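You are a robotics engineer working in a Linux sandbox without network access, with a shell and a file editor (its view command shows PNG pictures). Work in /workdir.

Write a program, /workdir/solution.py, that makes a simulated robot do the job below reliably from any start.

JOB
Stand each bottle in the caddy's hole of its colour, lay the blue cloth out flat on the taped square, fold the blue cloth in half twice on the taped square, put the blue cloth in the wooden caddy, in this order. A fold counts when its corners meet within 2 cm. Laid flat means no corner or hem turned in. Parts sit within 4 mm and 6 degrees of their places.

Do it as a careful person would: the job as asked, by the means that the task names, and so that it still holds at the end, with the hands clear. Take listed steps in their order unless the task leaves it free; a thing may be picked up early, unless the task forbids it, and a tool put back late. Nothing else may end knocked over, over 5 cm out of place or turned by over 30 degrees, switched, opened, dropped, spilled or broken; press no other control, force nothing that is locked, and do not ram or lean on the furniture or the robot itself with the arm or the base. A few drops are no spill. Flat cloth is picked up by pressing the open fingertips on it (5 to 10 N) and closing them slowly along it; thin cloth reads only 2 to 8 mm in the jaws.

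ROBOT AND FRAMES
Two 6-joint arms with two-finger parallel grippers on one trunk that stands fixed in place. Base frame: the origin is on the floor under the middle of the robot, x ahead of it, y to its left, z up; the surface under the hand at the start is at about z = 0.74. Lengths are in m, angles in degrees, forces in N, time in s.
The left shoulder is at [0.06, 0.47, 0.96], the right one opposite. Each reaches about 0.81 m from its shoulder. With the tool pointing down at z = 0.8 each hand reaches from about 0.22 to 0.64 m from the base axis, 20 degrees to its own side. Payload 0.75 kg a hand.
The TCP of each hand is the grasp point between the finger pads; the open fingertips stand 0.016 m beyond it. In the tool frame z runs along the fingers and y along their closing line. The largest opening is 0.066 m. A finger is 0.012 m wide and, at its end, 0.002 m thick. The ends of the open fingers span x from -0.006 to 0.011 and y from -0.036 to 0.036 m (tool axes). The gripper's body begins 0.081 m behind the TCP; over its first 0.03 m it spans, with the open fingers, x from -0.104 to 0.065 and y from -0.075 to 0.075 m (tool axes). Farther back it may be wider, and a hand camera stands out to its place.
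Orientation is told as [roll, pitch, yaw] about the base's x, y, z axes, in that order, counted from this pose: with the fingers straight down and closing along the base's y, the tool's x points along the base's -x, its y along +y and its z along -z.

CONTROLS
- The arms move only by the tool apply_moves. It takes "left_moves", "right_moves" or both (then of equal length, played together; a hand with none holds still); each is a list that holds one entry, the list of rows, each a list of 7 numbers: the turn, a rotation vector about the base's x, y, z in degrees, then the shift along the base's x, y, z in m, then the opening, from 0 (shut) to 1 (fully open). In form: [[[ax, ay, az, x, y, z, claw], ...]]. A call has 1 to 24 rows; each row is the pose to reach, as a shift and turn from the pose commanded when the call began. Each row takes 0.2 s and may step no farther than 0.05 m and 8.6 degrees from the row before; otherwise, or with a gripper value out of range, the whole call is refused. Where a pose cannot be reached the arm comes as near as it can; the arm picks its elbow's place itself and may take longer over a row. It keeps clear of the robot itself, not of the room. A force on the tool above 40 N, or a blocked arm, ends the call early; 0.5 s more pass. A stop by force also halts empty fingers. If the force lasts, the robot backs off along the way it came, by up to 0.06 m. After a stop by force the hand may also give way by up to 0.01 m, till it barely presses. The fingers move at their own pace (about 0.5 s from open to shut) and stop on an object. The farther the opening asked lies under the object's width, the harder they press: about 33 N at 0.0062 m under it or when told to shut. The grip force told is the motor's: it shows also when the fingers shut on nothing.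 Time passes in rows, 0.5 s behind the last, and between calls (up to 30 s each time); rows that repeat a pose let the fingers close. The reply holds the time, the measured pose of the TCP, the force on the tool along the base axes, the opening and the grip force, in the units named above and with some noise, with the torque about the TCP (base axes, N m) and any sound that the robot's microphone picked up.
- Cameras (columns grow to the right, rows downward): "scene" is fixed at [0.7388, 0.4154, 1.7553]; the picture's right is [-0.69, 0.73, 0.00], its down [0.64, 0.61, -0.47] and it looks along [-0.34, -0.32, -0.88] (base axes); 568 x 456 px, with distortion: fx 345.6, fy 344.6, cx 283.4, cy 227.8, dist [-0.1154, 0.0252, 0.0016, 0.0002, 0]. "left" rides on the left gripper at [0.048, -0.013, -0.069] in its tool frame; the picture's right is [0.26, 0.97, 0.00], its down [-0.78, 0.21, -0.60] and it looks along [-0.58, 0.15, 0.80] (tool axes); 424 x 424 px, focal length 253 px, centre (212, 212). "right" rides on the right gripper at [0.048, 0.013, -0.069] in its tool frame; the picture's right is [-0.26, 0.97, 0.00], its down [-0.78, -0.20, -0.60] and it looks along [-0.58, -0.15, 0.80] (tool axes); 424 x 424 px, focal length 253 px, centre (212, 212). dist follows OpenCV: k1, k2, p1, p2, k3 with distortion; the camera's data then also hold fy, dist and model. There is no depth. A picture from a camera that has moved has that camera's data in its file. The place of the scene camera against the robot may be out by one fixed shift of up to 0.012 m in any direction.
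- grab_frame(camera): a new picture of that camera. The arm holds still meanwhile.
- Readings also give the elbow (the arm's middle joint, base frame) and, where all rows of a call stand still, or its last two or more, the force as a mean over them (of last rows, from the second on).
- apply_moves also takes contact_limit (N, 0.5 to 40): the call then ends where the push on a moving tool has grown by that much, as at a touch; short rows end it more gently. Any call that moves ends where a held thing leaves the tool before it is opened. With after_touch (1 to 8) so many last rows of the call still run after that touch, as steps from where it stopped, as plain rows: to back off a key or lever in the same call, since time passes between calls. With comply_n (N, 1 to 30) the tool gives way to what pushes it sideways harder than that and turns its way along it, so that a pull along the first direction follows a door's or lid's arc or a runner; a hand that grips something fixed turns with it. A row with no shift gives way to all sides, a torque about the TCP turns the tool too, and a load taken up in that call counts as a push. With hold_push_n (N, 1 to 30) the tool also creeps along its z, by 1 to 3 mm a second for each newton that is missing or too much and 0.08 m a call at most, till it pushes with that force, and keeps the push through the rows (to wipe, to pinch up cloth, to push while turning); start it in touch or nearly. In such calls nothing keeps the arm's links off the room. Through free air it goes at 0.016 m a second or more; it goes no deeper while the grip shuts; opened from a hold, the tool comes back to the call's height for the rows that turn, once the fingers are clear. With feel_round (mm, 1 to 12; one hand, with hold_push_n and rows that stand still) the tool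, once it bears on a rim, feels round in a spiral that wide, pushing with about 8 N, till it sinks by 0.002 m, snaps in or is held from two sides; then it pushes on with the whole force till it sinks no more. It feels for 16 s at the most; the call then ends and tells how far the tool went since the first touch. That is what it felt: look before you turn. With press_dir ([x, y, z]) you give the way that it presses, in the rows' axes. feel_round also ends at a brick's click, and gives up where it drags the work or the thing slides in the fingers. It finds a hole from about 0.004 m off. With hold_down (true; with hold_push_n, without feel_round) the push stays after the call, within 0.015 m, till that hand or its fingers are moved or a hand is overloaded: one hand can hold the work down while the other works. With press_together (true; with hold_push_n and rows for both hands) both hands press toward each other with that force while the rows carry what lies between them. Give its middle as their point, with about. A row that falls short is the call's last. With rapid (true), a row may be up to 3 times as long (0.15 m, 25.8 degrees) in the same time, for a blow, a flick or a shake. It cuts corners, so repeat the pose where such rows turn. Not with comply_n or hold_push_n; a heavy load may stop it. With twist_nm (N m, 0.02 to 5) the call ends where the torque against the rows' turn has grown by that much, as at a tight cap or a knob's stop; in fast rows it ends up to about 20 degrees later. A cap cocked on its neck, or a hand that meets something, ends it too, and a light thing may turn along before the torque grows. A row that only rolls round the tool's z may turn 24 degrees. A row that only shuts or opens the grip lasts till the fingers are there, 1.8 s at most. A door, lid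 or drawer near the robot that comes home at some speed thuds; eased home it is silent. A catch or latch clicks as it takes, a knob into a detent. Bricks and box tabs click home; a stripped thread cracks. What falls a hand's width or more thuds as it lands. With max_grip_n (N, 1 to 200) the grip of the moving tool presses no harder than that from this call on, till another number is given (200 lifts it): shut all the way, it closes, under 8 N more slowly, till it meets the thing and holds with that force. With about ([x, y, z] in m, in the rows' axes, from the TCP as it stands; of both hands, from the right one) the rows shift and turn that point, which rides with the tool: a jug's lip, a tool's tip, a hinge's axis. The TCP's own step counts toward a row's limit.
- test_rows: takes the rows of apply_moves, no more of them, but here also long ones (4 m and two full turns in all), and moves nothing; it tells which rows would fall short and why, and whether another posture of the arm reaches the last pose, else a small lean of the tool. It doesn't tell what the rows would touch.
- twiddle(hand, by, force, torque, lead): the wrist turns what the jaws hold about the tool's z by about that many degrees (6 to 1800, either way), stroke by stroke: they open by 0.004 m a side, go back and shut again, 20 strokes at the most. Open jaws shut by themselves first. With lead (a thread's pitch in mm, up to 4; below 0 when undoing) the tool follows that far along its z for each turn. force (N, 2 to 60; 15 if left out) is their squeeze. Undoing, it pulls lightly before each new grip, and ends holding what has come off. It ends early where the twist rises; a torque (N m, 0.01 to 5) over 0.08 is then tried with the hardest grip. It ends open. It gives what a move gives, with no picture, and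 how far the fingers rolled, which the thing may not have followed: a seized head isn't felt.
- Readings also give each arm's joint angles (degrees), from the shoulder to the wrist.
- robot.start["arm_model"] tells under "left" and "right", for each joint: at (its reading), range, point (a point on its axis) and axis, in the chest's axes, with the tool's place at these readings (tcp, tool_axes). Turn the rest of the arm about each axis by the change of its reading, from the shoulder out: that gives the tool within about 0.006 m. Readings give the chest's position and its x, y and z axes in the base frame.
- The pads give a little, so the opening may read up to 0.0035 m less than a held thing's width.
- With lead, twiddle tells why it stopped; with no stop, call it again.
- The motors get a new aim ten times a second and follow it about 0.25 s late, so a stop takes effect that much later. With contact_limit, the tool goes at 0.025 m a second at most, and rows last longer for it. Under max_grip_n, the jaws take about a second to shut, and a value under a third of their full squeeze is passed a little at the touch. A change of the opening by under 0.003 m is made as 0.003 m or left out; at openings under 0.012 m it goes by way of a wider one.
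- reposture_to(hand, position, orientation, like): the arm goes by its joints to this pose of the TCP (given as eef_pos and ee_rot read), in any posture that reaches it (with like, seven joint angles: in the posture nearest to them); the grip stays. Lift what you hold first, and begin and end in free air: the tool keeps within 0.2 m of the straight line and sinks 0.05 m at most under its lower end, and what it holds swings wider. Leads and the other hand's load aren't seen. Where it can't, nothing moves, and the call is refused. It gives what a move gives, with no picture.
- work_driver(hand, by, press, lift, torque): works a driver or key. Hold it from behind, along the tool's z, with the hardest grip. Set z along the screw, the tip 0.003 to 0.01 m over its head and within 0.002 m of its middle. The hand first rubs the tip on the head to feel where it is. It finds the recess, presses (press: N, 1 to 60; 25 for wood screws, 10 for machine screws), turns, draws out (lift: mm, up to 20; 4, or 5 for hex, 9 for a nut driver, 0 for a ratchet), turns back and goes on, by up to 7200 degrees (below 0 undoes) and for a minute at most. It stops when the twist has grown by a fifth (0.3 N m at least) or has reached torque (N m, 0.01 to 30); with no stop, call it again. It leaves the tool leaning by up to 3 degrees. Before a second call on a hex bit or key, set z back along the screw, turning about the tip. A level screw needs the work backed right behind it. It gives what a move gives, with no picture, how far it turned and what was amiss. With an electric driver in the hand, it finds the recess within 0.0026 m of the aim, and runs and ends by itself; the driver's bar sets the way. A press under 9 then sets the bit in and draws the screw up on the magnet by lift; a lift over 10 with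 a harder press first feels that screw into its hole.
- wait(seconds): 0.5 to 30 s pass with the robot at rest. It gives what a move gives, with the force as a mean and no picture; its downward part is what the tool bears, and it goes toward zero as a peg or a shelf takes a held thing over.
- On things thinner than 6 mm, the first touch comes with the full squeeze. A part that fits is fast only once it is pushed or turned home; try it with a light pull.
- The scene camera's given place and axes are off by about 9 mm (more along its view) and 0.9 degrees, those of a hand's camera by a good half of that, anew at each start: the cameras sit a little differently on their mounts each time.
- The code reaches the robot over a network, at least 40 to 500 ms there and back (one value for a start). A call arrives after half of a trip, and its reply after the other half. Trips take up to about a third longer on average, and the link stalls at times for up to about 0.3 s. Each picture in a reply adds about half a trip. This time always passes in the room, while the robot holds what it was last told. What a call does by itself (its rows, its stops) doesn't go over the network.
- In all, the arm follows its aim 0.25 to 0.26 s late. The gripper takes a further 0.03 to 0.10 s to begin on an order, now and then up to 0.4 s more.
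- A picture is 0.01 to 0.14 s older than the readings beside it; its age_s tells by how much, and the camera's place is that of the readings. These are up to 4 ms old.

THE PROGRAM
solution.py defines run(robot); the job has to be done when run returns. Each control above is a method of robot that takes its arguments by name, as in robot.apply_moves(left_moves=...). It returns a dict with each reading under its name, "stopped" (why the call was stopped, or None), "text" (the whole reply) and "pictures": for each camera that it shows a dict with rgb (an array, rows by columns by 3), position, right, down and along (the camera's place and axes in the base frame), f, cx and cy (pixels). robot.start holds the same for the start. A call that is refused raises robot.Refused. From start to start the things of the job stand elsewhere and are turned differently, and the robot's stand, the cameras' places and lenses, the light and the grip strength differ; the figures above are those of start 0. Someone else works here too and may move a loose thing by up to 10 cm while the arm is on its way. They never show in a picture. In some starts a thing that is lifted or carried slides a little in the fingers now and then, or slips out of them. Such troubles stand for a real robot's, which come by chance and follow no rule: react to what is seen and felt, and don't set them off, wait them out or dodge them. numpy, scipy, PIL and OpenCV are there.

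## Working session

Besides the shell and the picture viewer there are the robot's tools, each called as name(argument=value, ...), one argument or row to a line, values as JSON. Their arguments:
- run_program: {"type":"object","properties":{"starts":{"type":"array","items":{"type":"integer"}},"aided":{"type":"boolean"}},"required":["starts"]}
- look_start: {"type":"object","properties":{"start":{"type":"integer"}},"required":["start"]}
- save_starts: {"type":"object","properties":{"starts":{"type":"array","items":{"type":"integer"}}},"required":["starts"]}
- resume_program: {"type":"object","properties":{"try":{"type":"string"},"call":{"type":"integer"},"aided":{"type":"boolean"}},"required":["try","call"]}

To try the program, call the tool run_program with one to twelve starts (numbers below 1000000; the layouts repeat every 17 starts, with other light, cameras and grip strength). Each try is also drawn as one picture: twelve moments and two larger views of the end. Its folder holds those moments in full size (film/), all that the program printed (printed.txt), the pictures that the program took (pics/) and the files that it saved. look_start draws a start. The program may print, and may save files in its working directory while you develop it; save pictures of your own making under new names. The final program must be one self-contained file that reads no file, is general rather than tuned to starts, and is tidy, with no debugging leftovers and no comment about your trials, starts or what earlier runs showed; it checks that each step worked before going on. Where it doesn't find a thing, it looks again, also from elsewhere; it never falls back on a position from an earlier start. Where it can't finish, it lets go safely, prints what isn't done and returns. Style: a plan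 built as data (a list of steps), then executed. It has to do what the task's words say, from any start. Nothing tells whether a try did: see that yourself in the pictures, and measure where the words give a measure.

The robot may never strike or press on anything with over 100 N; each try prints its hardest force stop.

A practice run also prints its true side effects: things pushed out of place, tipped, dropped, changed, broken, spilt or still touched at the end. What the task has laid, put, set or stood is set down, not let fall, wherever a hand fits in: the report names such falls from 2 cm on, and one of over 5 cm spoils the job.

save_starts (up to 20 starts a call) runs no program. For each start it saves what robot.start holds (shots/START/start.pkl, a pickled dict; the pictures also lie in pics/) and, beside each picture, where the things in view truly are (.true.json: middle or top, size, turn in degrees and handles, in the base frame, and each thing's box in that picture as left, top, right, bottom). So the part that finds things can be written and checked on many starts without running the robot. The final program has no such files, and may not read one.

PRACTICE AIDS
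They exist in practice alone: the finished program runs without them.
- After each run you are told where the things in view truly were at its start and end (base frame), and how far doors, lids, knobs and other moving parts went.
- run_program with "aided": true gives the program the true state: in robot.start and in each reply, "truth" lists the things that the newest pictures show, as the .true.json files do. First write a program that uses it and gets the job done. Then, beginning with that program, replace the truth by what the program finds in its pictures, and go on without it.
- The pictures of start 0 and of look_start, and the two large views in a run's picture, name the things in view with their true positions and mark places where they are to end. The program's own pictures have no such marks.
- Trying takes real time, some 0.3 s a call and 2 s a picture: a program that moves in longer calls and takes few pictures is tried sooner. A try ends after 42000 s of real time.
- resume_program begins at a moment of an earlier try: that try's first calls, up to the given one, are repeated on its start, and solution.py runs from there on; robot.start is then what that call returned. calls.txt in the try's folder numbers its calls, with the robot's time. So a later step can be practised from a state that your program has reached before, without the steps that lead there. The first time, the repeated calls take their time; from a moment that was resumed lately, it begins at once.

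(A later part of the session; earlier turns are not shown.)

run_program(
  starts=[12,13,14,15,16,17,18,19,20,21,22,23],
  aided=true,
)

```text
start 12: the program ran to its end; ended at 562 s after 421 calls; force stops 0; side effects: none; picture: runs/008_start12/film.png
truly, at the start (base frame, m): white squeeze bottle middle [0.323, -0.564, 0.794], turned -179.0 degrees; violet squeeze bottle middle [0.273, -0.246, 0.794], turned -94.0 degrees; teal squeeze bottle middle [0.274, -0.399, 0.794], turned -169.0 degrees; black squeeze bottle middle [0.286, -0.313, 0.794], turned 179.0 degrees; blue cloth middle [0.593, 0.301, 0.752], its own corners [[0.635, 0.321, 0.741], [0.625, 0.212, 0.741], [0.561, 0.204, 0.746], [0.503, 0.41, 0.741]], 47% lying open; taped square top [0.432, 0.0, 0.74], turned -90.0 degrees; wooden caddy top [0.475, -0.35, 0.745], turned -90.0 degrees; wooden caddy middle [0.447, -0.35, 0.756], turned -90.0 degrees; yellow t-shirt middle [0.367, 0.338, 0.762], its own corners (two of the hem, then the upper outer ends) [[0.344, 0.389, 0.743], [0.373, 0.334, 0.742], [0.305, 0.306, 0.741], [0.482, 0.382, 0.741]], the middle of its top edge [0.402, 0.293, 0.742], 22% lying open; folded yellow t-shirt middle [0.755, -0.113, 0.771], turned -89.0 degrees; folded yellow t-shirt middle [0.753, -0.11, 0.75], turned -91.0 degrees
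truly, at the end (base frame, m): white squeeze bottle middle [0.363, -0.266, 0.799], turned -106.0 degrees; violet squeeze bottle middle [0.363, -0.323, 0.799], turned -64.0 degrees; teal squeeze bottle middle [0.364, -0.379, 0.799], turned -140.0 degrees; black squeeze bottle middle [0.364, -0.434, 0.799], turned -178.0 degrees; blue cloth middle [0.469, -0.357, 0.751], its own corners [[0.406, -0.42, 0.75], [0.413, -0.401, 0.761], [0.4, -0.413, 0.746], [0.411, -0.419, 0.746]], 26% lying open; taped square top [0.432, 0.0, 0.74], turned -90.0 degrees; wooden caddy top [0.475, -0.35, 0.745], turned -90.0 degrees; canvas post middle [0.342, 0.506, 0.766], turned 180.0 degrees; yellow t-shirt middle [0.367, 0.338, 0.762], its own corners (two of the hem, then the upper outer ends) [[0.344, 0.389, 0.743], [0.373, 0.334, 0.742], [0.305, 0.306, 0.741], [0.482, 0.382, 0.741]], the middle of its top edge [0.402, 0.293, 0.742], 22% lying open; canvas post middle [0.392, 0.506, 0.766], turned 180.0 degrees; steel ball middle [0.342, 0.554, 0.76], turned 180.0 degrees; canvas post middle [0.442, 0.506, 0.766], turned 180.0 degrees; steel ball middle [0.392, 0.554, 0.76], turned 180.0 degrees; wooden caddy middle [0.447, -0.35, 0.756], turned -90.0 degrees; steel ball middle [0.442, 0.554, 0.76], turned 180.0 degrees; canvas post middle [0.492, 0.506, 0.766], turned 180.0 degrees
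lay the cloth flat on the square: the trailing cloth shows no tip to take
fold the cloth in half: the far corners are out of reach
fold the cloth in half: the far corners are out of reach
All steps are done.

start 13: the program ran to its end; ended at 831 s after 442 calls; force stops 0; side effects: none; picture: runs/008_start13/film.png
truly, at the start (base frame, m): white squeeze bottle middle [0.359, -0.512, 0.794], turned 157.0 degrees; violet squeeze bottle middle [0.267, -0.386, 0.794], turned 134.0 degrees; teal squeeze bottle middle [0.286, -0.487, 0.794], turned -68.0 degrees; black squeeze bottle middle [0.267, -0.251, 0.794], turned 152.0 degrees; blue cloth middle [0.598, 0.334, 0.755], its own corners [[0.63, 0.341, 0.741], [0.674, 0.286, 0.743], [0.562, 0.406, 0.765], [0.497, 0.418, 0.741]], 32% lying open; taped square top [0.432, 0.0, 0.74], turned -90.0 degrees; wooden caddy top [0.475, -0.35, 0.745], turned -90.0 degrees; yellow t-shirt middle [0.367, 0.338, 0.762], its own corners (two of the hem, then the upper outer ends) [[0.344, 0.389, 0.743], [0.373, 0.334, 0.742], [0.305, 0.306, 0.741], [0.482, 0.382, 0.741]], the middle of its top edge [0.402, 0.293, 0.742], 22% lying open; wooden caddy middle [0.447, -0.35, 0.756], turned -90.0 degrees
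truly, at the end (base frame, m): white squeeze bottle middle [0.365, -0.266, 0.799], turned -141.0 degrees; violet squeeze bottle middle [0.364, -0.321, 0.799], turned 157.0 degrees; teal squeeze bottle middle [0.365, -0.377, 0.799], turned -12.0 degrees; black squeeze bottle middle [0.365, -0.433, 0.799], turned 152.0 degrees; blue cloth middle [0.477, -0.33, 0.761], its own corners [[0.412, -0.394, 0.746], [0.467, -0.36, 0.746], [0.522, -0.273, 0.756], [0.408, -0.385, 0.752]], 25% lying open; taped square top [0.432, 0.0, 0.74], turned -90.0 degrees; wooden caddy top [0.475, -0.35, 0.745], turned -90.0 degrees; canvas post middle [0.342, 0.506, 0.766], turned 180.0 degrees; yellow t-shirt middle [0.367, 0.338, 0.762], its own corners (two of the hem, then the upper outer ends) [[0.344, 0.389, 0.743], [0.373, 0.334, 0.742], [0.305, 0.306, 0.741], [0.482, 0.382, 0.741]], the middle of its top edge [0.402, 0.293, 0.742], 22% lying open; canvas post middle [0.392, 0.506, 0.766], turned 180.0 degrees; steel ball middle [0.342, 0.554, 0.76], turned 180.0 degrees; canvas post middle [0.442, 0.506, 0.766], turned 180.0 degrees; steel ball middle [0.392, 0.554, 0.76], turned 180.0 degrees; wooden caddy middle [0.447, -0.35, 0.756], turned -90.0 degrees; steel ball middle [0.442, 0.554, 0.76], turned 180.0 degrees; canvas post middle [0.492, 0.506, 0.766], turned 180.0 degrees
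stand each bottle in its hole: the white bottle may have been moved
stand each bottle in its hole: stopped in row 5 (right hand): the held thing left the tool; the commanded pose is now the measured one
Not done: take the hands clear

start 14: the program ran to its end; ended at 475 s after 356 calls; force stops 20, the hardest at 40 N; side effects: none; picture: runs/008_start14/film.png
truly, at the start (base frame, m): white squeeze bottle middle [0.286, -0.322, 0.794], turned 165.0 degrees; violet squeeze bottle middle [0.288, -0.26, 0.794], turned -25.0 degrees; teal squeeze bottle middle [0.261, -0.401, 0.794], turned -76.0 degrees; black squeeze bottle middle [0.409, -0.543, 0.794], turned -70.0 degrees; blue cloth middle [0.635, 0.33, 0.752], its own corners [[0.654, 0.331, 0.741], [0.69, 0.265, 0.741], [0.663, 0.388, 0.743], [0.557, 0.447, 0.741]], 32% lying open; taped square top [0.432, 0.0, 0.74], turned -90.0 degrees; wooden caddy top [0.475, -0.35, 0.745], turned -90.0 degrees; wooden caddy middle [0.447, -0.35, 0.756], turned -90.0 degrees; yellow t-shirt middle [0.367, 0.338, 0.762], its own corners (two of the hem, then the upper outer ends) [[0.344, 0.389, 0.743], [0.373, 0.334, 0.742], [0.305, 0.306, 0.741], [0.482, 0.382, 0.741]], the middle of its top edge [0.402, 0.293, 0.742], 22% lying open
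truly, at the end (base frame, m): white squeeze bottle middle [0.365, -0.265, 0.799], turned 135.0 degrees; violet squeeze bottle middle [0.365, -0.322, 0.799], turned -22.0 degrees; teal squeeze bottle middle [0.366, -0.377, 0.799], turned -49.0 degrees; black squeeze bottle middle [0.366, -0.433, 0.799], turned -11.0 degrees; blue cloth middle [0.628, 0.019, 0.753], its own corners [[0.615, -0.153, 0.763], [0.584, -0.026, 0.745], [0.661, 0.176, 0.776], [0.588, 0.024, 0.77]], 37% lying open; taped square top [0.432, 0.0, 0.74], turned -90.0 degrees; wooden caddy top [0.476, -0.35, 0.745], turned -90.0 degrees; folded yellow t-shirt middle [0.755, -0.113, 0.771], turned -89.0 degrees; folded yellow t-shirt middle [0.753, -0.11, 0.75], turned -91.0 degrees; wooden caddy middle [0.447, -0.35, 0.756], turned -90.0 degrees; yellow t-shirt middle [0.367, 0.338, 0.762], its own corners (two of the hem, then the upper outer ends) [[0.344, 0.389, 0.743], [0.373, 0.334, 0.742], [0.305, 0.306, 0.741], [0.482, 0.382, 0.741]], the middle of its top edge [0.402, 0.293, 0.742], 22% lying open; hand knob middle [0.544, 0.506, 0.76], turned -180.0 degrees; canvas post middle [0.492, 0.506, 0.766], turned 180.0 degrees
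lay the cloth flat on the square: stopped in row 16 (right hand): the force on the tool passed its limit at 40 N (the readings are from after the stop); the commanded pose is now the measured one
lay the cloth flat on the square: stopped in row 2 (left hand): the force on the tool passed its limit at 40 N (the readings are from after the stop); the commanded pose is now the measured one
lay the cloth flat on the square: stopped in row 2 (left hand): the force on the tool passed its limit at 40 N (the readings are from after the stop); the commanded pose is now the measured one
lay the cloth flat on the square: stopped in row 3 (left hand): the force on the tool passed its limit at 40 N (the readings are from after the stop); the commanded pose is now the measured one
lay the cloth flat on the square: stopped in row 2 (left hand): the force on the tool passed its limit at 40 N (the readings are from after the stop); the commanded pose is now the measured one
lay the cloth flat on the square: stopped in row 2 (left hand): the force on the tool passed its limit at 40 N (the readings are from after the stop); the commanded pose is now the measured one
lay the cloth flat on the square: stopped in row 2 (left hand): the force on the tool passed its limit at 40 N (the readings are from after the stop); the commanded pose is now the measured one
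lay the cloth flat on the square: the cloth is not in the fingers
lay the cloth flat on the square: stopped in row 2 (left hand): the force on the tool passed its limit at 40 N (the readings are from after the stop); the commanded pose is now the measured one
lay the cloth flat on the square: stopped in row 2 (left hand): the force on the tool passed its limit at 40 N (the readings are from after the stop); the commanded pose is now the measured one
lay the cloth flat on the square: stopped in row 2 (left hand): the force on the tool passed its limit at 40 N (the readings are from after the stop); the commanded pose is now the measured one
Not done: lay the cloth flat on the square; fold the cloth in half; fold the cloth in half again; put the cloth in the caddy; take the hands clear

start 15: the program ran to its end; ended at 692 s after 423 calls; force stops 1, the hardest at 40 N; side effects: none; picture: runs/008_start15/film.png
truly, at the start (base frame, m): white squeeze bottle middle [0.272, -0.4, 0.794], turned -113.0 degrees; violet squeeze bottle middle [0.293, -0.238, 0.794], turned -23.0 degrees; teal squeeze bottle middle [0.356, -0.541, 0.794], turned 86.0 degrees; black squeeze bottle middle [0.291, -0.303, 0.794], turned 178.0 degrees; blue cloth middle [0.6, 0.326, 0.761], its own corners [[0.62, 0.335, 0.741], [0.66, 0.24, 0.766], [0.644, 0.33, 0.785], [0.509, 0.393, 0.741]], 25% lying open; taped square top [0.432, 0.0, 0.74], turned -90.0 degrees; wooden caddy top [0.475, -0.35, 0.745], turned -90.0 degrees; wooden caddy middle [0.447, -0.35, 0.756], turned -90.0 degrees; yellow t-shirt middle [0.367, 0.338, 0.762], its own corners (two of the hem, then the upper outer ends) [[0.344, 0.389, 0.743], [0.373, 0.334, 0.742], [0.305, 0.306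, 0.741], [0.482, 0.382, 0.741]], the middle of its top edge [0.402, 0.293, 0.742], 22% lying open; folded yellow t-shirt middle [0.755, -0.113, 0.771], turned -89.0 degrees
truly, at the end (base frame, m): white squeeze bottle middle [0.364, -0.265, 0.799], turned -57.0 degrees; violet squeeze bottle middle [0.364, -0.323, 0.799], turned 18.0 degrees; teal squeeze bottle middle [0.364, -0.377, 0.799], turned 148.0 degrees; black squeeze bottle middle [0.363, -0.433, 0.799], turned -171.0 degrees; blue cloth middle [0.427, 0.012, 0.742], its own corners [[0.299, -0.125, 0.742], [0.545, -0.078, 0.759], [0.552, 0.153, 0.745], [0.284, 0.12, 0.748]], 96% lying open; taped square top [0.432, 0.0, 0.74], turned -90.0 degrees; wooden caddy top [0.475, -0.35, 0.745], turned -90.0 degrees; canvas post middle [0.342, 0.506, 0.766], turned 180.0 degrees; yellow t-shirt middle [0.367, 0.338, 0.762], its own corners (two of the hem, then the upper outer ends) [[0.344, 0.389, 0.743], [0.373, 0.334, 0.742], [0.305, 0.306, 0.741], [0.482, 0.382, 0.741]], the middle of its top edge [0.402, 0.293, 0.742], 22% lying open; canvas post middle [0.392, 0.506, 0.766], turned 180.0 degrees; steel ball middle [0.342, 0.554, 0.76], turned 180.0 degrees; canvas post middle [0.442, 0.506, 0.766], turned 180.0 degrees; wooden caddy middle [0.447, -0.35, 0.756], turned -90.0 degrees; steel ball middle [0.392, 0.554, 0.76], turned -180.0 degrees; steel ball middle [0.442, 0.554, 0.76], turned -180.0 degrees; canvas post middle [0.492, 0.506, 0.766], turned 180.0 degrees
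stand each bottle in its hole: the white bottle may have been moved
lay the cloth flat on the square: stopped in row 8 (left hand): the held thing left the tool; the commanded pose is now the measured one
lay the cloth flat on the square: stopped in row 20 (right hand): the arm was blocked; the commanded pose is now the measured one
lay the cloth flat on the square: stopped in row 7 (right hand): the force on the tool passed its limit at 40 N (the readings are from after the stop); the commanded pose is now the measured one
lay the cloth flat on the square: the cloth is not in the fingers
lay the cloth flat on the square: stopped in row 10 (right hand): the arm was blocked; the commanded pose is now the measured one
lay the cloth flat on the square: the cloth's edge is not where it was
lay the cloth flat on the square: the cloth's edge is not where it was
lay the cloth flat on the square: the cloth is not in the fingers
Not done: lay the cloth flat on the square; fold the cloth in half; fold the cloth in half again; put the cloth in the caddy; take the hands clear

start 16: the program ran to its end; ended at 813 s after 464 calls; force stops 0; side effects: none; picture: runs/008_start16/film.png
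truly, at the start (base frame, m): white squeeze bottle middle [0.263, -0.338, 0.794], turned 164.0 degrees; violet squeeze bottle middle [0.272, -0.231, 0.794], turned 156.0 degrees; teal squeeze bottle middle [0.461, -0.556, 0.794], turned -145.0 degrees; black squeeze bottle middle [0.326, -0.573, 0.794], turned -173.0 degrees; blue cloth middle [0.586, 0.317, 0.761], its own corners [[0.619, 0.326, 0.741], [0.665, 0.276, 0.747], [0.589, 0.283, 0.793], [0.481, 0.377, 0.741]], 28% lying open; taped square top [0.432, 0.0, 0.74], turned -90.0 degrees; wooden caddy top [0.475, -0.35, 0.745], turned -90.0 degrees; wooden caddy middle [0.447, -0.35, 0.756], turned -90.0 degrees; yellow t-shirt middle [0.367, 0.338, 0.762], its own corners (two of the hem, then the upper outer ends) [[0.344, 0.389, 0.743], [0.373, 0.334, 0.742], [0.305, 0.306, 0.741], [0.482, 0.382, 0.742]], the middle of its top edge [0.402, 0.293, 0.742], 22% lying open
truly, at the end (base frame, m): white squeeze bottle middle [0.363, -0.266, 0.799], turned -174.0 degrees; violet squeeze bottle middle [0.363, -0.322, 0.799], turned 152.0 degrees; teal squeeze bottle middle [0.363, -0.379, 0.799], turned -86.0 degrees; black squeeze bottle middle [0.364, -0.434, 0.799], turned -106.0 degrees; blue cloth middle [0.366, -0.031, 0.748], its own corners [[0.299, -0.103, 0.741], [0.302, -0.083, 0.752], [0.298, -0.087, 0.755], [0.306, 0.037, 0.741]], 32% lying open; taped square top [0.432, 0.0, 0.74], turned -90.0 degrees; wooden caddy top [0.475, -0.35, 0.745], turned -90.0 degrees; canvas post middle [0.342, 0.506, 0.766], turned 180.0 degrees; yellow t-shirt middle [0.367, 0.338, 0.762], its own corners (two of the hem, then the upper outer ends) [[0.344, 0.389, 0.743], [0.373, 0.334, 0.742], [0.305,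 0.306, 0.741], [0.482, 0.382, 0.741]], the middle of its top edge [0.402, 0.293, 0.742], 22% lying open; canvas post middle [0.392, 0.506, 0.766], turned 180.0 degrees; steel ball middle [0.342, 0.554, 0.76], turned 180.0 degrees; canvas post middle [0.442, 0.506, 0.766], turned 180.0 degrees; wooden caddy middle [0.446, -0.35, 0.756], turned -90.0 degrees; steel ball middle [0.392, 0.554, 0.76], turned 180.0 degrees; steel ball middle [0.442, 0.554, 0.76], turned 180.0 degrees; canvas post middle [0.492, 0.506, 0.766], turned 180.0 degrees
lay the cloth flat on the square: the cloth is not in the fingers
Not done: lay the cloth flat on the square; fold the cloth in half; fold the cloth in half again; put the cloth in the caddy; take the hands clear

start 17: the program ran to its end; ended at 708 s after 459 calls; force stops 0; side effects: none; picture: runs/008_start17/film.png
truly, at the start (base frame, m): white squeeze bottle middle [0.373, -0.534, 0.794], turned 179.0 degrees; violet squeeze bottle middle [0.285, -0.23, 0.794], turned 158.0 degrees; teal squeeze bottle middle [0.278, -0.46, 0.794], turned 123.0 degrees; black squeeze bottle middle [0.276, -0.34, 0.794], turned 120.0 degrees; blue cloth middle [0.598, 0.306, 0.754], its own corners [[0.627, 0.316, 0.741], [0.674, 0.26, 0.743], [0.549, 0.376, 0.774], [0.543, 0.421, 0.741]], 31% lying open; taped square top [0.432, 0.0, 0.74], turned -90.0 degrees; wooden caddy top [0.475, -0.35, 0.745], turned -90.0 degrees; wooden caddy middle [0.447, -0.35, 0.756], turned -90.0 degrees; yellow t-shirt middle [0.367, 0.338, 0.762], its own corners (two of the hem, then the upper outer ends) [[0.344, 0.389, 0.743], [0.373, 0.334, 0.742], [0.305, 0.306, 0.741], [0.482, 0.382, 0.741]], the middle of its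 top edge [0.402, 0.293, 0.742], 22% lying open
truly, at the end (base frame, m): white squeeze bottle middle [0.363, -0.266, 0.799], turned -114.0 degrees; violet squeeze bottle middle [0.363, -0.322, 0.799], turned 167.0 degrees; teal squeeze bottle middle [0.363, -0.379, 0.799], turned 168.0 degrees; black squeeze bottle middle [0.363, -0.433, 0.799], turned 135.0 degrees; blue cloth middle [0.417, -0.019, 0.742], its own corners [[0.301, 0.126, 0.746], [0.563, 0.081, 0.741], [0.532, -0.168, 0.746], [0.272, -0.107, 0.741]], 96% lying open; taped square top [0.432, 0.0, 0.74], turned -90.0 degrees; wooden caddy top [0.475, -0.35, 0.745], turned -90.0 degrees; canvas post middle [0.342, 0.506, 0.766], turned 180.0 degrees; yellow t-shirt middle [0.367, 0.338, 0.762], its own corners (two of the hem, then the upper outer ends) [[0.344, 0.389, 0.743], [0.373, 0.334, 0.742], [0.305, 0.306, 0.741], [0.482, 0.382, 0.741]], the middle of its top edge [0.402, 0.293, 0.742], 22% lying open; canvas post middle [0.392, 0.506, 0.766], turned 180.0 degrees; steel ball middle [0.342, 0.554, 0.76], turned 180.0 degrees; canvas post middle [0.442, 0.506, 0.766], turned 180.0 degrees; wooden caddy middle [0.446, -0.35, 0.756], turned -90.0 degrees; steel ball middle [0.392, 0.554, 0.76], turned 180.0 degrees; steel ball middle [0.442, 0.554, 0.76], turned 180.0 degrees; canvas post middle [0.492, 0.506, 0.766], turned 180.0 degrees
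stand each bottle in its hole: stopped in row 6 (right hand): the held thing left the tool; the commanded pose is now the measured one
lay the cloth flat on the square: the cloth is not in the fingers
Not done: lay the cloth flat on the square; fold the cloth in half; fold the cloth in half again; put the cloth in the caddy; take the hands clear

start 18: the program ran to its end; ended at 549 s after 388 calls; force stops 2, the hardest at 40 N; side effects: none; picture: runs/008_start18/film.png
truly, at the start (base frame, m): white squeeze bottle middle [0.284, -0.398, 0.794], turned 175.0 degrees; violet squeeze bottle middle [0.278, -0.226, 0.794], turned -119.0 degrees; teal squeeze bottle middle [0.374, -0.544, 0.794], turned -143.0 degrees; black squeeze bottle middle [0.291, -0.319, 0.794], turned 98.0 degrees; blue cloth middle [0.594, 0.363, 0.754], its own corners [[0.625, 0.37, 0.741], [0.676, 0.319, 0.746], [0.557, 0.425, 0.743], [0.476, 0.422, 0.747]], 30% lying open; taped square top [0.432, 0.0, 0.74], turned -90.0 degrees; wooden caddy top [0.475, -0.35, 0.745], turned -90.0 degrees; wooden caddy middle [0.447, -0.35, 0.756], turned -90.0 degrees; yellow t-shirt middle [0.367, 0.338, 0.762], its own corners (two of the hem, then the upper outer ends) [[0.344, 0.389, 0.743], [0.373, 0.334, 0.742], [0.305, 0.306, 0.741], [0.482, 0.382, 0.741]], the middle of its top edge [0.402, 0.293, 0.742], 22% lying open
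truly, at the end (base frame, m): white squeeze bottle middle [0.363, -0.267, 0.799], turned -148.0 degrees; violet squeeze bottle middle [0.363, -0.323, 0.799], turned -82.0 degrees; teal squeeze bottle middle [0.363, -0.379, 0.799], turned -82.0 degrees; black squeeze bottle middle [0.363, -0.435, 0.799], turned 132.0 degrees; blue cloth middle [0.487, 0.036, 0.746], its own corners [[0.555, -0.016, 0.746], [0.63, -0.046, 0.741], [0.555, 0.127, 0.741], [0.36, 0.133, 0.757]], 62% lying open; taped square top [0.432, 0.0, 0.74], turned -90.0 degrees; wooden caddy top [0.475, -0.351, 0.745], turned -90.0 degrees; wooden caddy middle [0.446, -0.351, 0.756], turned -90.0 degrees; folded yellow t-shirt middle [0.755, -0.113, 0.771], turned -89.0 degrees; yellow t-shirt middle [0.367, 0.338, 0.762], its own corners (two of the hem, then the upper outer ends) [[0.344, 0.389, 0.743], [0.373, 0.334, 0.742], [0.305, 0.306, 0.741], [0.482, 0.382, 0.742]], the middle of its top edge [0.402, 0.293, 0.742], 22% lying open; folded yellow t-shirt middle [0.753, -0.11, 0.75], turned -91.0 degrees; canvas post middle [0.342, 0.506, 0.766], turned 180.0 degrees; canvas post middle [0.392, 0.506, 0.766], turned 180.0 degrees; canvas post middle [0.442, 0.506, 0.766], turned 180.0 degrees; steel ball middle [0.342, 0.554, 0.76], turned 180.0 degrees; steel ball middle [0.392, 0.554, 0.76], turned 180.0 degrees
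stand each bottle in its hole: the white bottle may have been moved
stand each bottle in its hole: the hole is not under the bottle
lay the cloth flat on the square: the trailing cloth shows no tip to take
lay the cloth flat on the square: stopped in row 20 (right hand): the arm was blocked; the commanded pose is now the measured one
lay the cloth flat on the square: stopped in row 9 (right hand): the force on the tool passed its limit at 40 N (the readings are from after the stop); the commanded pose is now the measured one
lay the cloth flat on the square: row 1 steps farther than a row can; nothing moved
lay the cloth flat on the square: the cloth is not in the fingers
lay the cloth flat on the square: stopped in row 5 (right hand): the arm was blocked; the commanded pose is now the measured one
lay the cloth flat on the square: the cloth's edge is not where it was
lay the cloth flat on the square: the cloth is not in the fingers
lay the cloth flat on the square: stopped in row 7 (right hand): the force on the tool passed its limit at 40 N (the readings are from after the stop); the commanded pose is now the measured one
lay the cloth flat on the square: the cloth is not in the fingers
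lay the cloth flat on the square: the cloth is not in the fingers
lay the cloth flat on the square: the cloth is not in the fingers
Not done: lay the cloth flat on the square; fold the cloth in half; fold the cloth in half again; put the cloth in the caddy; take the hands clear

start 19: the program ran to its end; ended at 805 s after 314 calls; force stops 0; side effects: kit teal on the floor; picture: runs/008_start19/film.png
truly, at the start (base frame, m): white squeeze bottle middle [0.273, -0.344, 0.794], turned -15.0 degrees; violet squeeze bottle middle [0.272, -0.252, 0.794], turned -152.0 degrees; teal squeeze bottle middle [0.261, -0.41, 0.794], turned 95.0 degrees; black squeeze bottle middle [0.329, -0.507, 0.794], turned 132.0 degrees; blue cloth middle [0.6, 0.335, 0.754], its own corners [[0.644, 0.372, 0.741], [0.694, 0.321, 0.748], [0.484, 0.257, 0.741], [0.486, 0.41, 0.743]], 42% lying open; taped square top [0.432, 0.0, 0.74], turned -90.0 degrees; wooden caddy top [0.475, -0.35, 0.745], turned -90.0 degrees; wooden caddy middle [0.447, -0.35, 0.756], turned -90.0 degrees; yellow t-shirt middle [0.367, 0.338, 0.762], its own corners (two of the hem, then the upper outer ends) [[0.344, 0.389, 0.743], [0.373, 0.334, 0.742], [0.305, 0.306, 0.741], [0.482, 0.382, 0.741]], the middle of its top edge [0.402, 0.293, 0.742], 22% lying open
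truly, at the end (base frame, m): white squeeze bottle middle [0.377, -0.268, 0.799], turned 53.0 degrees; violet squeeze bottle middle [0.382, -0.324, 0.799], turned -150.0 degrees; black squeeze bottle middle [0.329, -0.507, 0.794], turned 132.0 degrees; blue cloth middle [0.6, 0.335, 0.754], its own corners [[0.644, 0.372, 0.741], [0.694, 0.321, 0.748], [0.484, 0.257, 0.741], [0.486, 0.41, 0.743]], 42% lying open; taped square top [0.432, 0.0, 0.74], turned -90.0 degrees; wooden caddy top [0.493, -0.342, 0.745], turned -85.0 degrees; canvas post middle [0.342, 0.506, 0.766], turned 180.0 degrees; yellow t-shirt middle [0.367, 0.338, 0.762], its own corners (two of the hem, then the upper outer ends) [[0.344, 0.389, 0.743], [0.373, 0.334, 0.742], [0.305, 0.306, 0.741], [0.482, 0.382, 0.741]], the middle of its top edge [0.402, 0.293, 0.742], 22% lying open; canvas post middle [0.392, 0.506, 0.766], turned 180.0 degrees; steel ball middle [0.342, 0.554, 0.76], turned 180.0 degrees; canvas post middle [0.442, 0.506, 0.766], turned 180.0 degrees; steel ball middle [0.392, 0.554, 0.76], turned -180.0 degrees; wooden caddy middle [0.465, -0.345, 0.756], turned -85.0 degrees; steel ball middle [0.442, 0.554, 0.76], turned -180.0 degrees; canvas post middle [0.492, 0.506, 0.766], turned 180.0 degrees; parts board middle [0.442, 0.53, 0.746], turned -90.0 degrees
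stand each bottle in its hole: stopped in row 12 (right hand): the held thing left the tool; the commanded pose is now the measured one
stand each bottle in its hole: the caddy or a bottle is not to be seen
stand each bottle in its hole: the caddy or a bottle is not to be seen
stand each bottle in its hole: the caddy or a bottle is not to be seen
stand each bottle in its hole: the caddy or a bottle is not to be seen
stand each bottle in its hole: the caddy or a bottle is not to be seen
stand each bottle in its hole: the caddy or a bottle is not to be seen
stand each bottle in its hole: the caddy or a bottle is not to be seen
stand each bottle in its hole: the caddy or a bottle is not to be seen
stand each bottle in its hole: the caddy or a bottle is not to be seen
stand each bottle in its hole: the caddy or a bottle is not to be seen
stand each bottle in its hole: the caddy or a bottle is not to be seen
stand each bottle in its hole: the caddy or a bottle is not to be seen
stand each bottle in its hole: the caddy or a bottle is not to be seen
stand each bottle in its hole: the caddy or a bottle is not to be seen
stand each bottle in its hole: the caddy or a bottle is not to be seen
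stand each bottle in its hole: the caddy or a bottle is not to be seen
stand each bottle in its hole: the caddy or a bottle is not to be seen
stand each bottle in its hole: the caddy or a bottle is not to be seen
Not done: stand each bottle in its hole; lay the cloth flat on the square; fold the cloth in half; fold the cloth in half again; put the cloth in the caddy; take the hands clear

start 20: the program ran to its end; ended at 375 s after 230 calls; force stops 0; side effects: none; picture: runs/008_start20/film.png
truly, at the start (base frame, m): white squeeze bottle middle [0.279, -0.382, 0.794], turned 180.0 degrees; violet squeeze bottle middle [0.289, -0.243, 0.794], turned 179.0 degrees; teal squeeze bottle middle [0.269, -0.492, 0.794], turned 163.0 degrees; black squeeze bottle middle [0.28, -0.326, 0.794], turned 83.0 degrees; blue cloth middle [0.623, 0.333, 0.756], its own corners [[0.648, 0.353, 0.741], [0.702, 0.299, 0.742], [0.635, 0.267, 0.743], [0.523, 0.42, 0.741]], 35% lying open; taped square top [0.432, 0.0, 0.74], turned -90.0 degrees; wooden caddy top [0.475, -0.35, 0.745], turned -90.0 degrees; yellow t-shirt middle [0.367, 0.338, 0.762], its own corners (two of the hem, then the upper outer ends) [[0.344, 0.389, 0.743], [0.373, 0.334, 0.742], [0.305, 0.306, 0.741], [0.482, 0.382, 0.741]], the middle of its top edge [0.402, 0.293, 0.742], 22% lying open; wooden caddy middle [0.447, -0.35, 0.756], turned -90.0 degrees
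truly, at the end (base frame, m): white squeeze bottle middle [0.363, -0.266, 0.799], turned -139.0 degrees; violet squeeze bottle middle [0.363, -0.323, 0.799], turned -131.0 degrees; teal squeeze bottle middle [0.363, -0.377, 0.799], turned -144.0 degrees; black squeeze bottle middle [0.364, -0.434, 0.799], turned 107.0 degrees; blue cloth middle [0.424, -0.003, 0.741], its own corners [[0.301, -0.133, 0.75], [0.571, -0.116, 0.741], [0.549, 0.133, 0.741], [0.279, 0.104, 0.746]], 98% lying open; taped square top [0.432, 0.0, 0.74], turned -90.0 degrees; wooden caddy top [0.475, -0.35, 0.745], turned -90.0 degrees; canvas post middle [0.342, 0.506, 0.766], turned 180.0 degrees; yellow t-shirt middle [0.367, 0.338, 0.762], its own corners (two of the hem, then the upper outer ends) [[0.344, 0.389, 0.743], [0.373, 0.334, 0.742], [0.305, 0.306, 0.741], [0.482, 0.382, 0.741]], the middle of its top edge [0.402, 0.293, 0.742], 22% lying open; canvas post middle [0.392, 0.506, 0.766], turned 180.0 degrees; steel ball middle [0.342, 0.554, 0.76], turned 180.0 degrees; canvas post middle [0.442, 0.506, 0.766], turned 180.0 degrees; wooden caddy middle [0.446, -0.35, 0.756], turned -90.0 degrees; steel ball middle [0.392, 0.554, 0.76], turned 180.0 degrees; steel ball middle [0.442, 0.554, 0.76], turned 180.0 degrees; canvas post middle [0.492, 0.506, 0.766], turned 180.0 degrees
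stand each bottle in its hole: the white bottle may have been moved
fold the cloth in half: the far corners are out of reach
fold the cloth in half: the far corners are out of reach
fold the cloth in half: the far corners are out of reach
fold the cloth in half: the far corners are out of reach
fold the cloth in half: the far corners are out of reach
fold the cloth in half: the far corners are out of reach
fold the cloth in half: the far corners are out of reach
fold the cloth in half: the far corners are out of reach
Not done: fold the cloth in half; fold the cloth in half again; put the cloth in the caddy; take the hands clear

start 21: the program ran to its end; ended at 478 s after 358 calls; force stops 1, the hardest at 40 N; side effects: none; picture: runs/008_start21/film.png
truly, at the start (base frame, m): white squeeze bottle middle [0.262, -0.423, 0.794], turned -178.0 degrees; violet squeeze bottle middle [0.267, -0.243, 0.794], turned -175.0 degrees; teal squeeze bottle middle [0.321, -0.581, 0.794], turned -15.0 degrees; black squeeze bottle middle [0.277, -0.345, 0.794], turned -172.0 degrees; blue cloth middle [0.567, 0.361, 0.757], its own corners [[0.593, 0.371, 0.741], [0.634, 0.263, 0.763], [0.587, 0.404, 0.767], [0.513, 0.47, 0.742]], 31% lying open; taped square top [0.432, 0.0, 0.74], turned -90.0 degrees; wooden caddy top [0.475, -0.35, 0.745], turned -90.0 degrees; wooden caddy middle [0.447, -0.35, 0.756], turned -90.0 degrees; yellow t-shirt middle [0.367, 0.338, 0.762], its own corners (two of the hem, then the upper outer ends) [[0.344, 0.389, 0.743], [0.373, 0.334, 0.742], [0.305, 0.306, 0.741], [0.482, 0.382, 0.741]], the middle of its top edge [0.402, 0.293, 0.742], 22% lying open
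truly, at the end (base frame, m): white squeeze bottle middle [0.364, -0.266, 0.799], turned -135.0 degrees; violet squeeze bottle middle [0.364, -0.321, 0.799], turned -176.0 degrees; teal squeeze bottle middle [0.364, -0.377, 0.799], turned 56.0 degrees; black squeeze bottle middle [0.364, -0.433, 0.799], turned -156.0 degrees; blue cloth middle [0.424, 0.017, 0.741], its own corners [[0.291, -0.113, 0.741], [0.56, -0.097, 0.747], [0.55, 0.149, 0.745], [0.283, 0.13, 0.751]], 99% lying open; taped square top [0.432, 0.0, 0.74], turned -90.0 degrees; wooden caddy top [0.475, -0.35, 0.745], turned -90.0 degrees; canvas post middle [0.342, 0.506, 0.766], turned 180.0 degrees; yellow t-shirt middle [0.367, 0.338, 0.762], its own corners (two of the hem, then the upper outer ends) [[0.344, 0.389, 0.743], [0.373, 0.334, 0.742], [0.305, 0.306, 0.741], [0.482, 0.382, 0.741]], the middle of its top edge [0.402, 0.293, 0.742], 22% lying open; canvas post middle [0.392, 0.506, 0.766], turned 180.0 degrees; steel ball middle [0.342, 0.554, 0.76], turned 180.0 degrees; canvas post middle [0.442, 0.506, 0.766], turned 180.0 degrees; steel ball middle [0.392, 0.554, 0.76], turned -180.0 degrees; wooden caddy middle [0.447, -0.35, 0.756], turned -90.0 degrees; steel ball middle [0.442, 0.554, 0.76], turned -180.0 degrees; canvas post middle [0.492, 0.506, 0.766], turned 180.0 degrees
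stand each bottle in its hole: the white bottle may have been moved
lay the cloth flat on the square: stopped in row 4 (left hand): the held thing left the tool; the commanded pose is now the measured one
fold the cloth in half: the far corners are out of reach
fold the cloth in half: the far corners are out of reach
fold the cloth in half: the far corners are out of reach
fold the cloth in half: the far corners are out of reach
fold the cloth in half: the far corners are out of reach
fold the cloth in half: the far corners are out of reach
fold the cloth in half: the far corners are out of reach
fold the cloth in half: the far corners are out of reach
Not done: fold the cloth in half; fold the cloth in half again; put the cloth in the caddy; take the hands clear

start 22: the program ran to its end; ended at 750 s after 430 calls; force stops 0; side effects: none; picture: runs/008_start22/film.png
truly, at the start (base frame, m): white squeeze bottle middle [0.276, -0.516, 0.794], turned -152.0 degrees; violet squeeze bottle middle [0.338, -0.51, 0.794], turned -76.0 degrees; teal squeeze bottle middle [0.28, -0.378, 0.794], turned -115.0 degrees; black squeeze bottle middle [0.271, -0.316, 0.794], turned 177.0 degrees; blue cloth middle [0.596, 0.331, 0.756], its own corners [[0.639, 0.333, 0.741], [0.644, 0.198, 0.741], [0.507, 0.393, 0.776], [0.528, 0.427, 0.741]], 39% lying open; taped square top [0.432, 0.0, 0.74], turned -90.0 degrees; wooden caddy top [0.475, -0.35, 0.745], turned -90.0 degrees; yellow t-shirt middle [0.367, 0.338, 0.762], its own corners (two of the hem, then the upper outer ends) [[0.344, 0.389, 0.743], [0.373, 0.334, 0.742], [0.305, 0.306, 0.741], [0.482, 0.382, 0.741]], the middle of its top edge [0.402, 0.293, 0.742], 22% lying open;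 wooden caddy middle [0.447, -0.35, 0.756], turned -90.0 degrees
truly, at the end (base frame, m): white squeeze bottle middle [0.359, -0.271, 0.799], turned -90.0 degrees; violet squeeze bottle middle [0.359, -0.326, 0.799], turned -21.0 degrees; teal squeeze bottle middle [0.361, -0.383, 0.799], turned -89.0 degrees; black squeeze bottle middle [0.362, -0.44, 0.799], turned -172.0 degrees; blue cloth middle [0.534, 0.024, 0.745], its own corners [[0.554, -0.147, 0.762], [0.421, 0.047, 0.749], [0.58, 0.206, 0.755], [0.438, 0.021, 0.741]], 49% lying open; taped square top [0.432, 0.0, 0.74], turned -90.0 degrees; wooden caddy top [0.471, -0.352, 0.745], turned -89.0 degrees; canvas post middle [0.342, 0.506, 0.766], turned 180.0 degrees; yellow t-shirt middle [0.367, 0.338, 0.762], its own corners (two of the hem, then the upper outer ends) [[0.344, 0.389, 0.743], [0.373, 0.334, 0.742], [0.305, 0.306, 0.741], [0.482, 0.382, 0.741]], the middle of its top edge [0.402, 0.293, 0.742], 22% lying open; canvas post middle [0.392, 0.506, 0.766], turned 180.0 degrees; wooden caddy middle [0.442, -0.353, 0.756], turned -89.0 degrees; steel ball middle [0.342, 0.554, 0.76], turned 180.0 degrees; canvas post middle [0.442, 0.506, 0.766], turned 180.0 degrees; steel ball middle [0.392, 0.554, 0.76], turned 180.0 degrees; steel ball middle [0.442, 0.554, 0.76], turned 180.0 degrees; canvas post middle [0.492, 0.506, 0.766], turned 180.0 degrees
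stand each bottle in its hole: the white bottle may have been moved
stand each bottle in its hole: the violet bottle may have been moved
Not done: lay the cloth flat on the square; fold the cloth in half; fold the cloth in half again; put the cloth in the caddy; take the hands clear

start 23: the program ran to its end; ended at 769 s after 381 calls; force stops 0; side effects: none; picture: runs/008_start23/film.png
truly, at the start (base frame, m): white squeeze bottle middle [0.298, -0.535, 0.794], turned 150.0 degrees; violet squeeze bottle middle [0.272, -0.218, 0.794], turned -29.0 degrees; teal squeeze bottle middle [0.29, -0.399, 0.794], turned -151.0 degrees; black squeeze bottle middle [0.271, -0.299, 0.794], turned -49.0 degrees; blue cloth middle [0.616, 0.323, 0.758], its own corners [[0.647, 0.342, 0.741], [0.705, 0.318, 0.743], [0.512, 0.32, 0.764], [0.514, 0.376, 0.741]], 28% lying open; taped square top [0.432, 0.0, 0.74], turned -90.0 degrees; wooden caddy top [0.475, -0.35, 0.745], turned -90.0 degrees; wooden caddy middle [0.447, -0.35, 0.756], turned -90.0 degrees; yellow t-shirt middle [0.367, 0.338, 0.762], its own corners (two of the hem, then the upper outer ends) [[0.344, 0.389, 0.743], [0.373, 0.334, 0.742], [0.305, 0.306, 0.741], [0.482, 0.382, 0.741]], the middle of its top edge [0.402, 0.293, 0.742], 22% lying open
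truly, at the end (base frame, m): white squeeze bottle middle [0.364, -0.265, 0.799], turned -142.0 degrees; violet squeeze bottle middle [0.365, -0.321, 0.799], turned 8.0 degrees; teal squeeze bottle middle [0.364, -0.379, 0.799], turned -121.0 degrees; black squeeze bottle middle [0.364, -0.433, 0.799], turned -40.0 degrees; blue cloth middle [0.404, -0.024, 0.742], its own corners [[0.506, -0.178, 0.741], [0.492, 0.052, 0.741], [0.303, 0.134, 0.746], [0.267, -0.121, 0.745]], 97% lying open; taped square top [0.432, 0.0, 0.74], turned -90.0 degrees; wooden caddy top [0.475, -0.35, 0.745], turned -90.0 degrees; canvas post middle [0.342, 0.506, 0.766], turned 180.0 degrees; yellow t-shirt middle [0.367, 0.338, 0.762], its own corners (two of the hem, then the upper outer ends) [[0.344, 0.389, 0.743], [0.373, 0.334, 0.742], [0.305, 0.306, 0.741], [0.482, 0.382, 0.741]], the middle of its top edge [0.402, 0.293, 0.742], 22% lying open; canvas post middle [0.392, 0.506, 0.766], turned 180.0 degrees; steel ball middle [0.342, 0.554, 0.76], turned 180.0 degrees; canvas post middle [0.442, 0.506, 0.766], turned 180.0 degrees; wooden caddy middle [0.447, -0.35, 0.756], turned -90.0 degrees; steel ball middle [0.392, 0.554, 0.76], turned 180.0 degrees; steel ball middle [0.442, 0.554, 0.76], turned 180.0 degrees; canvas post middle [0.492, 0.506, 0.766], turned 180.0 degrees
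Not done: lay the cloth flat on the square; fold the cloth in half; fold the cloth in half again; put the cloth in the caddy; take the hands clear
```

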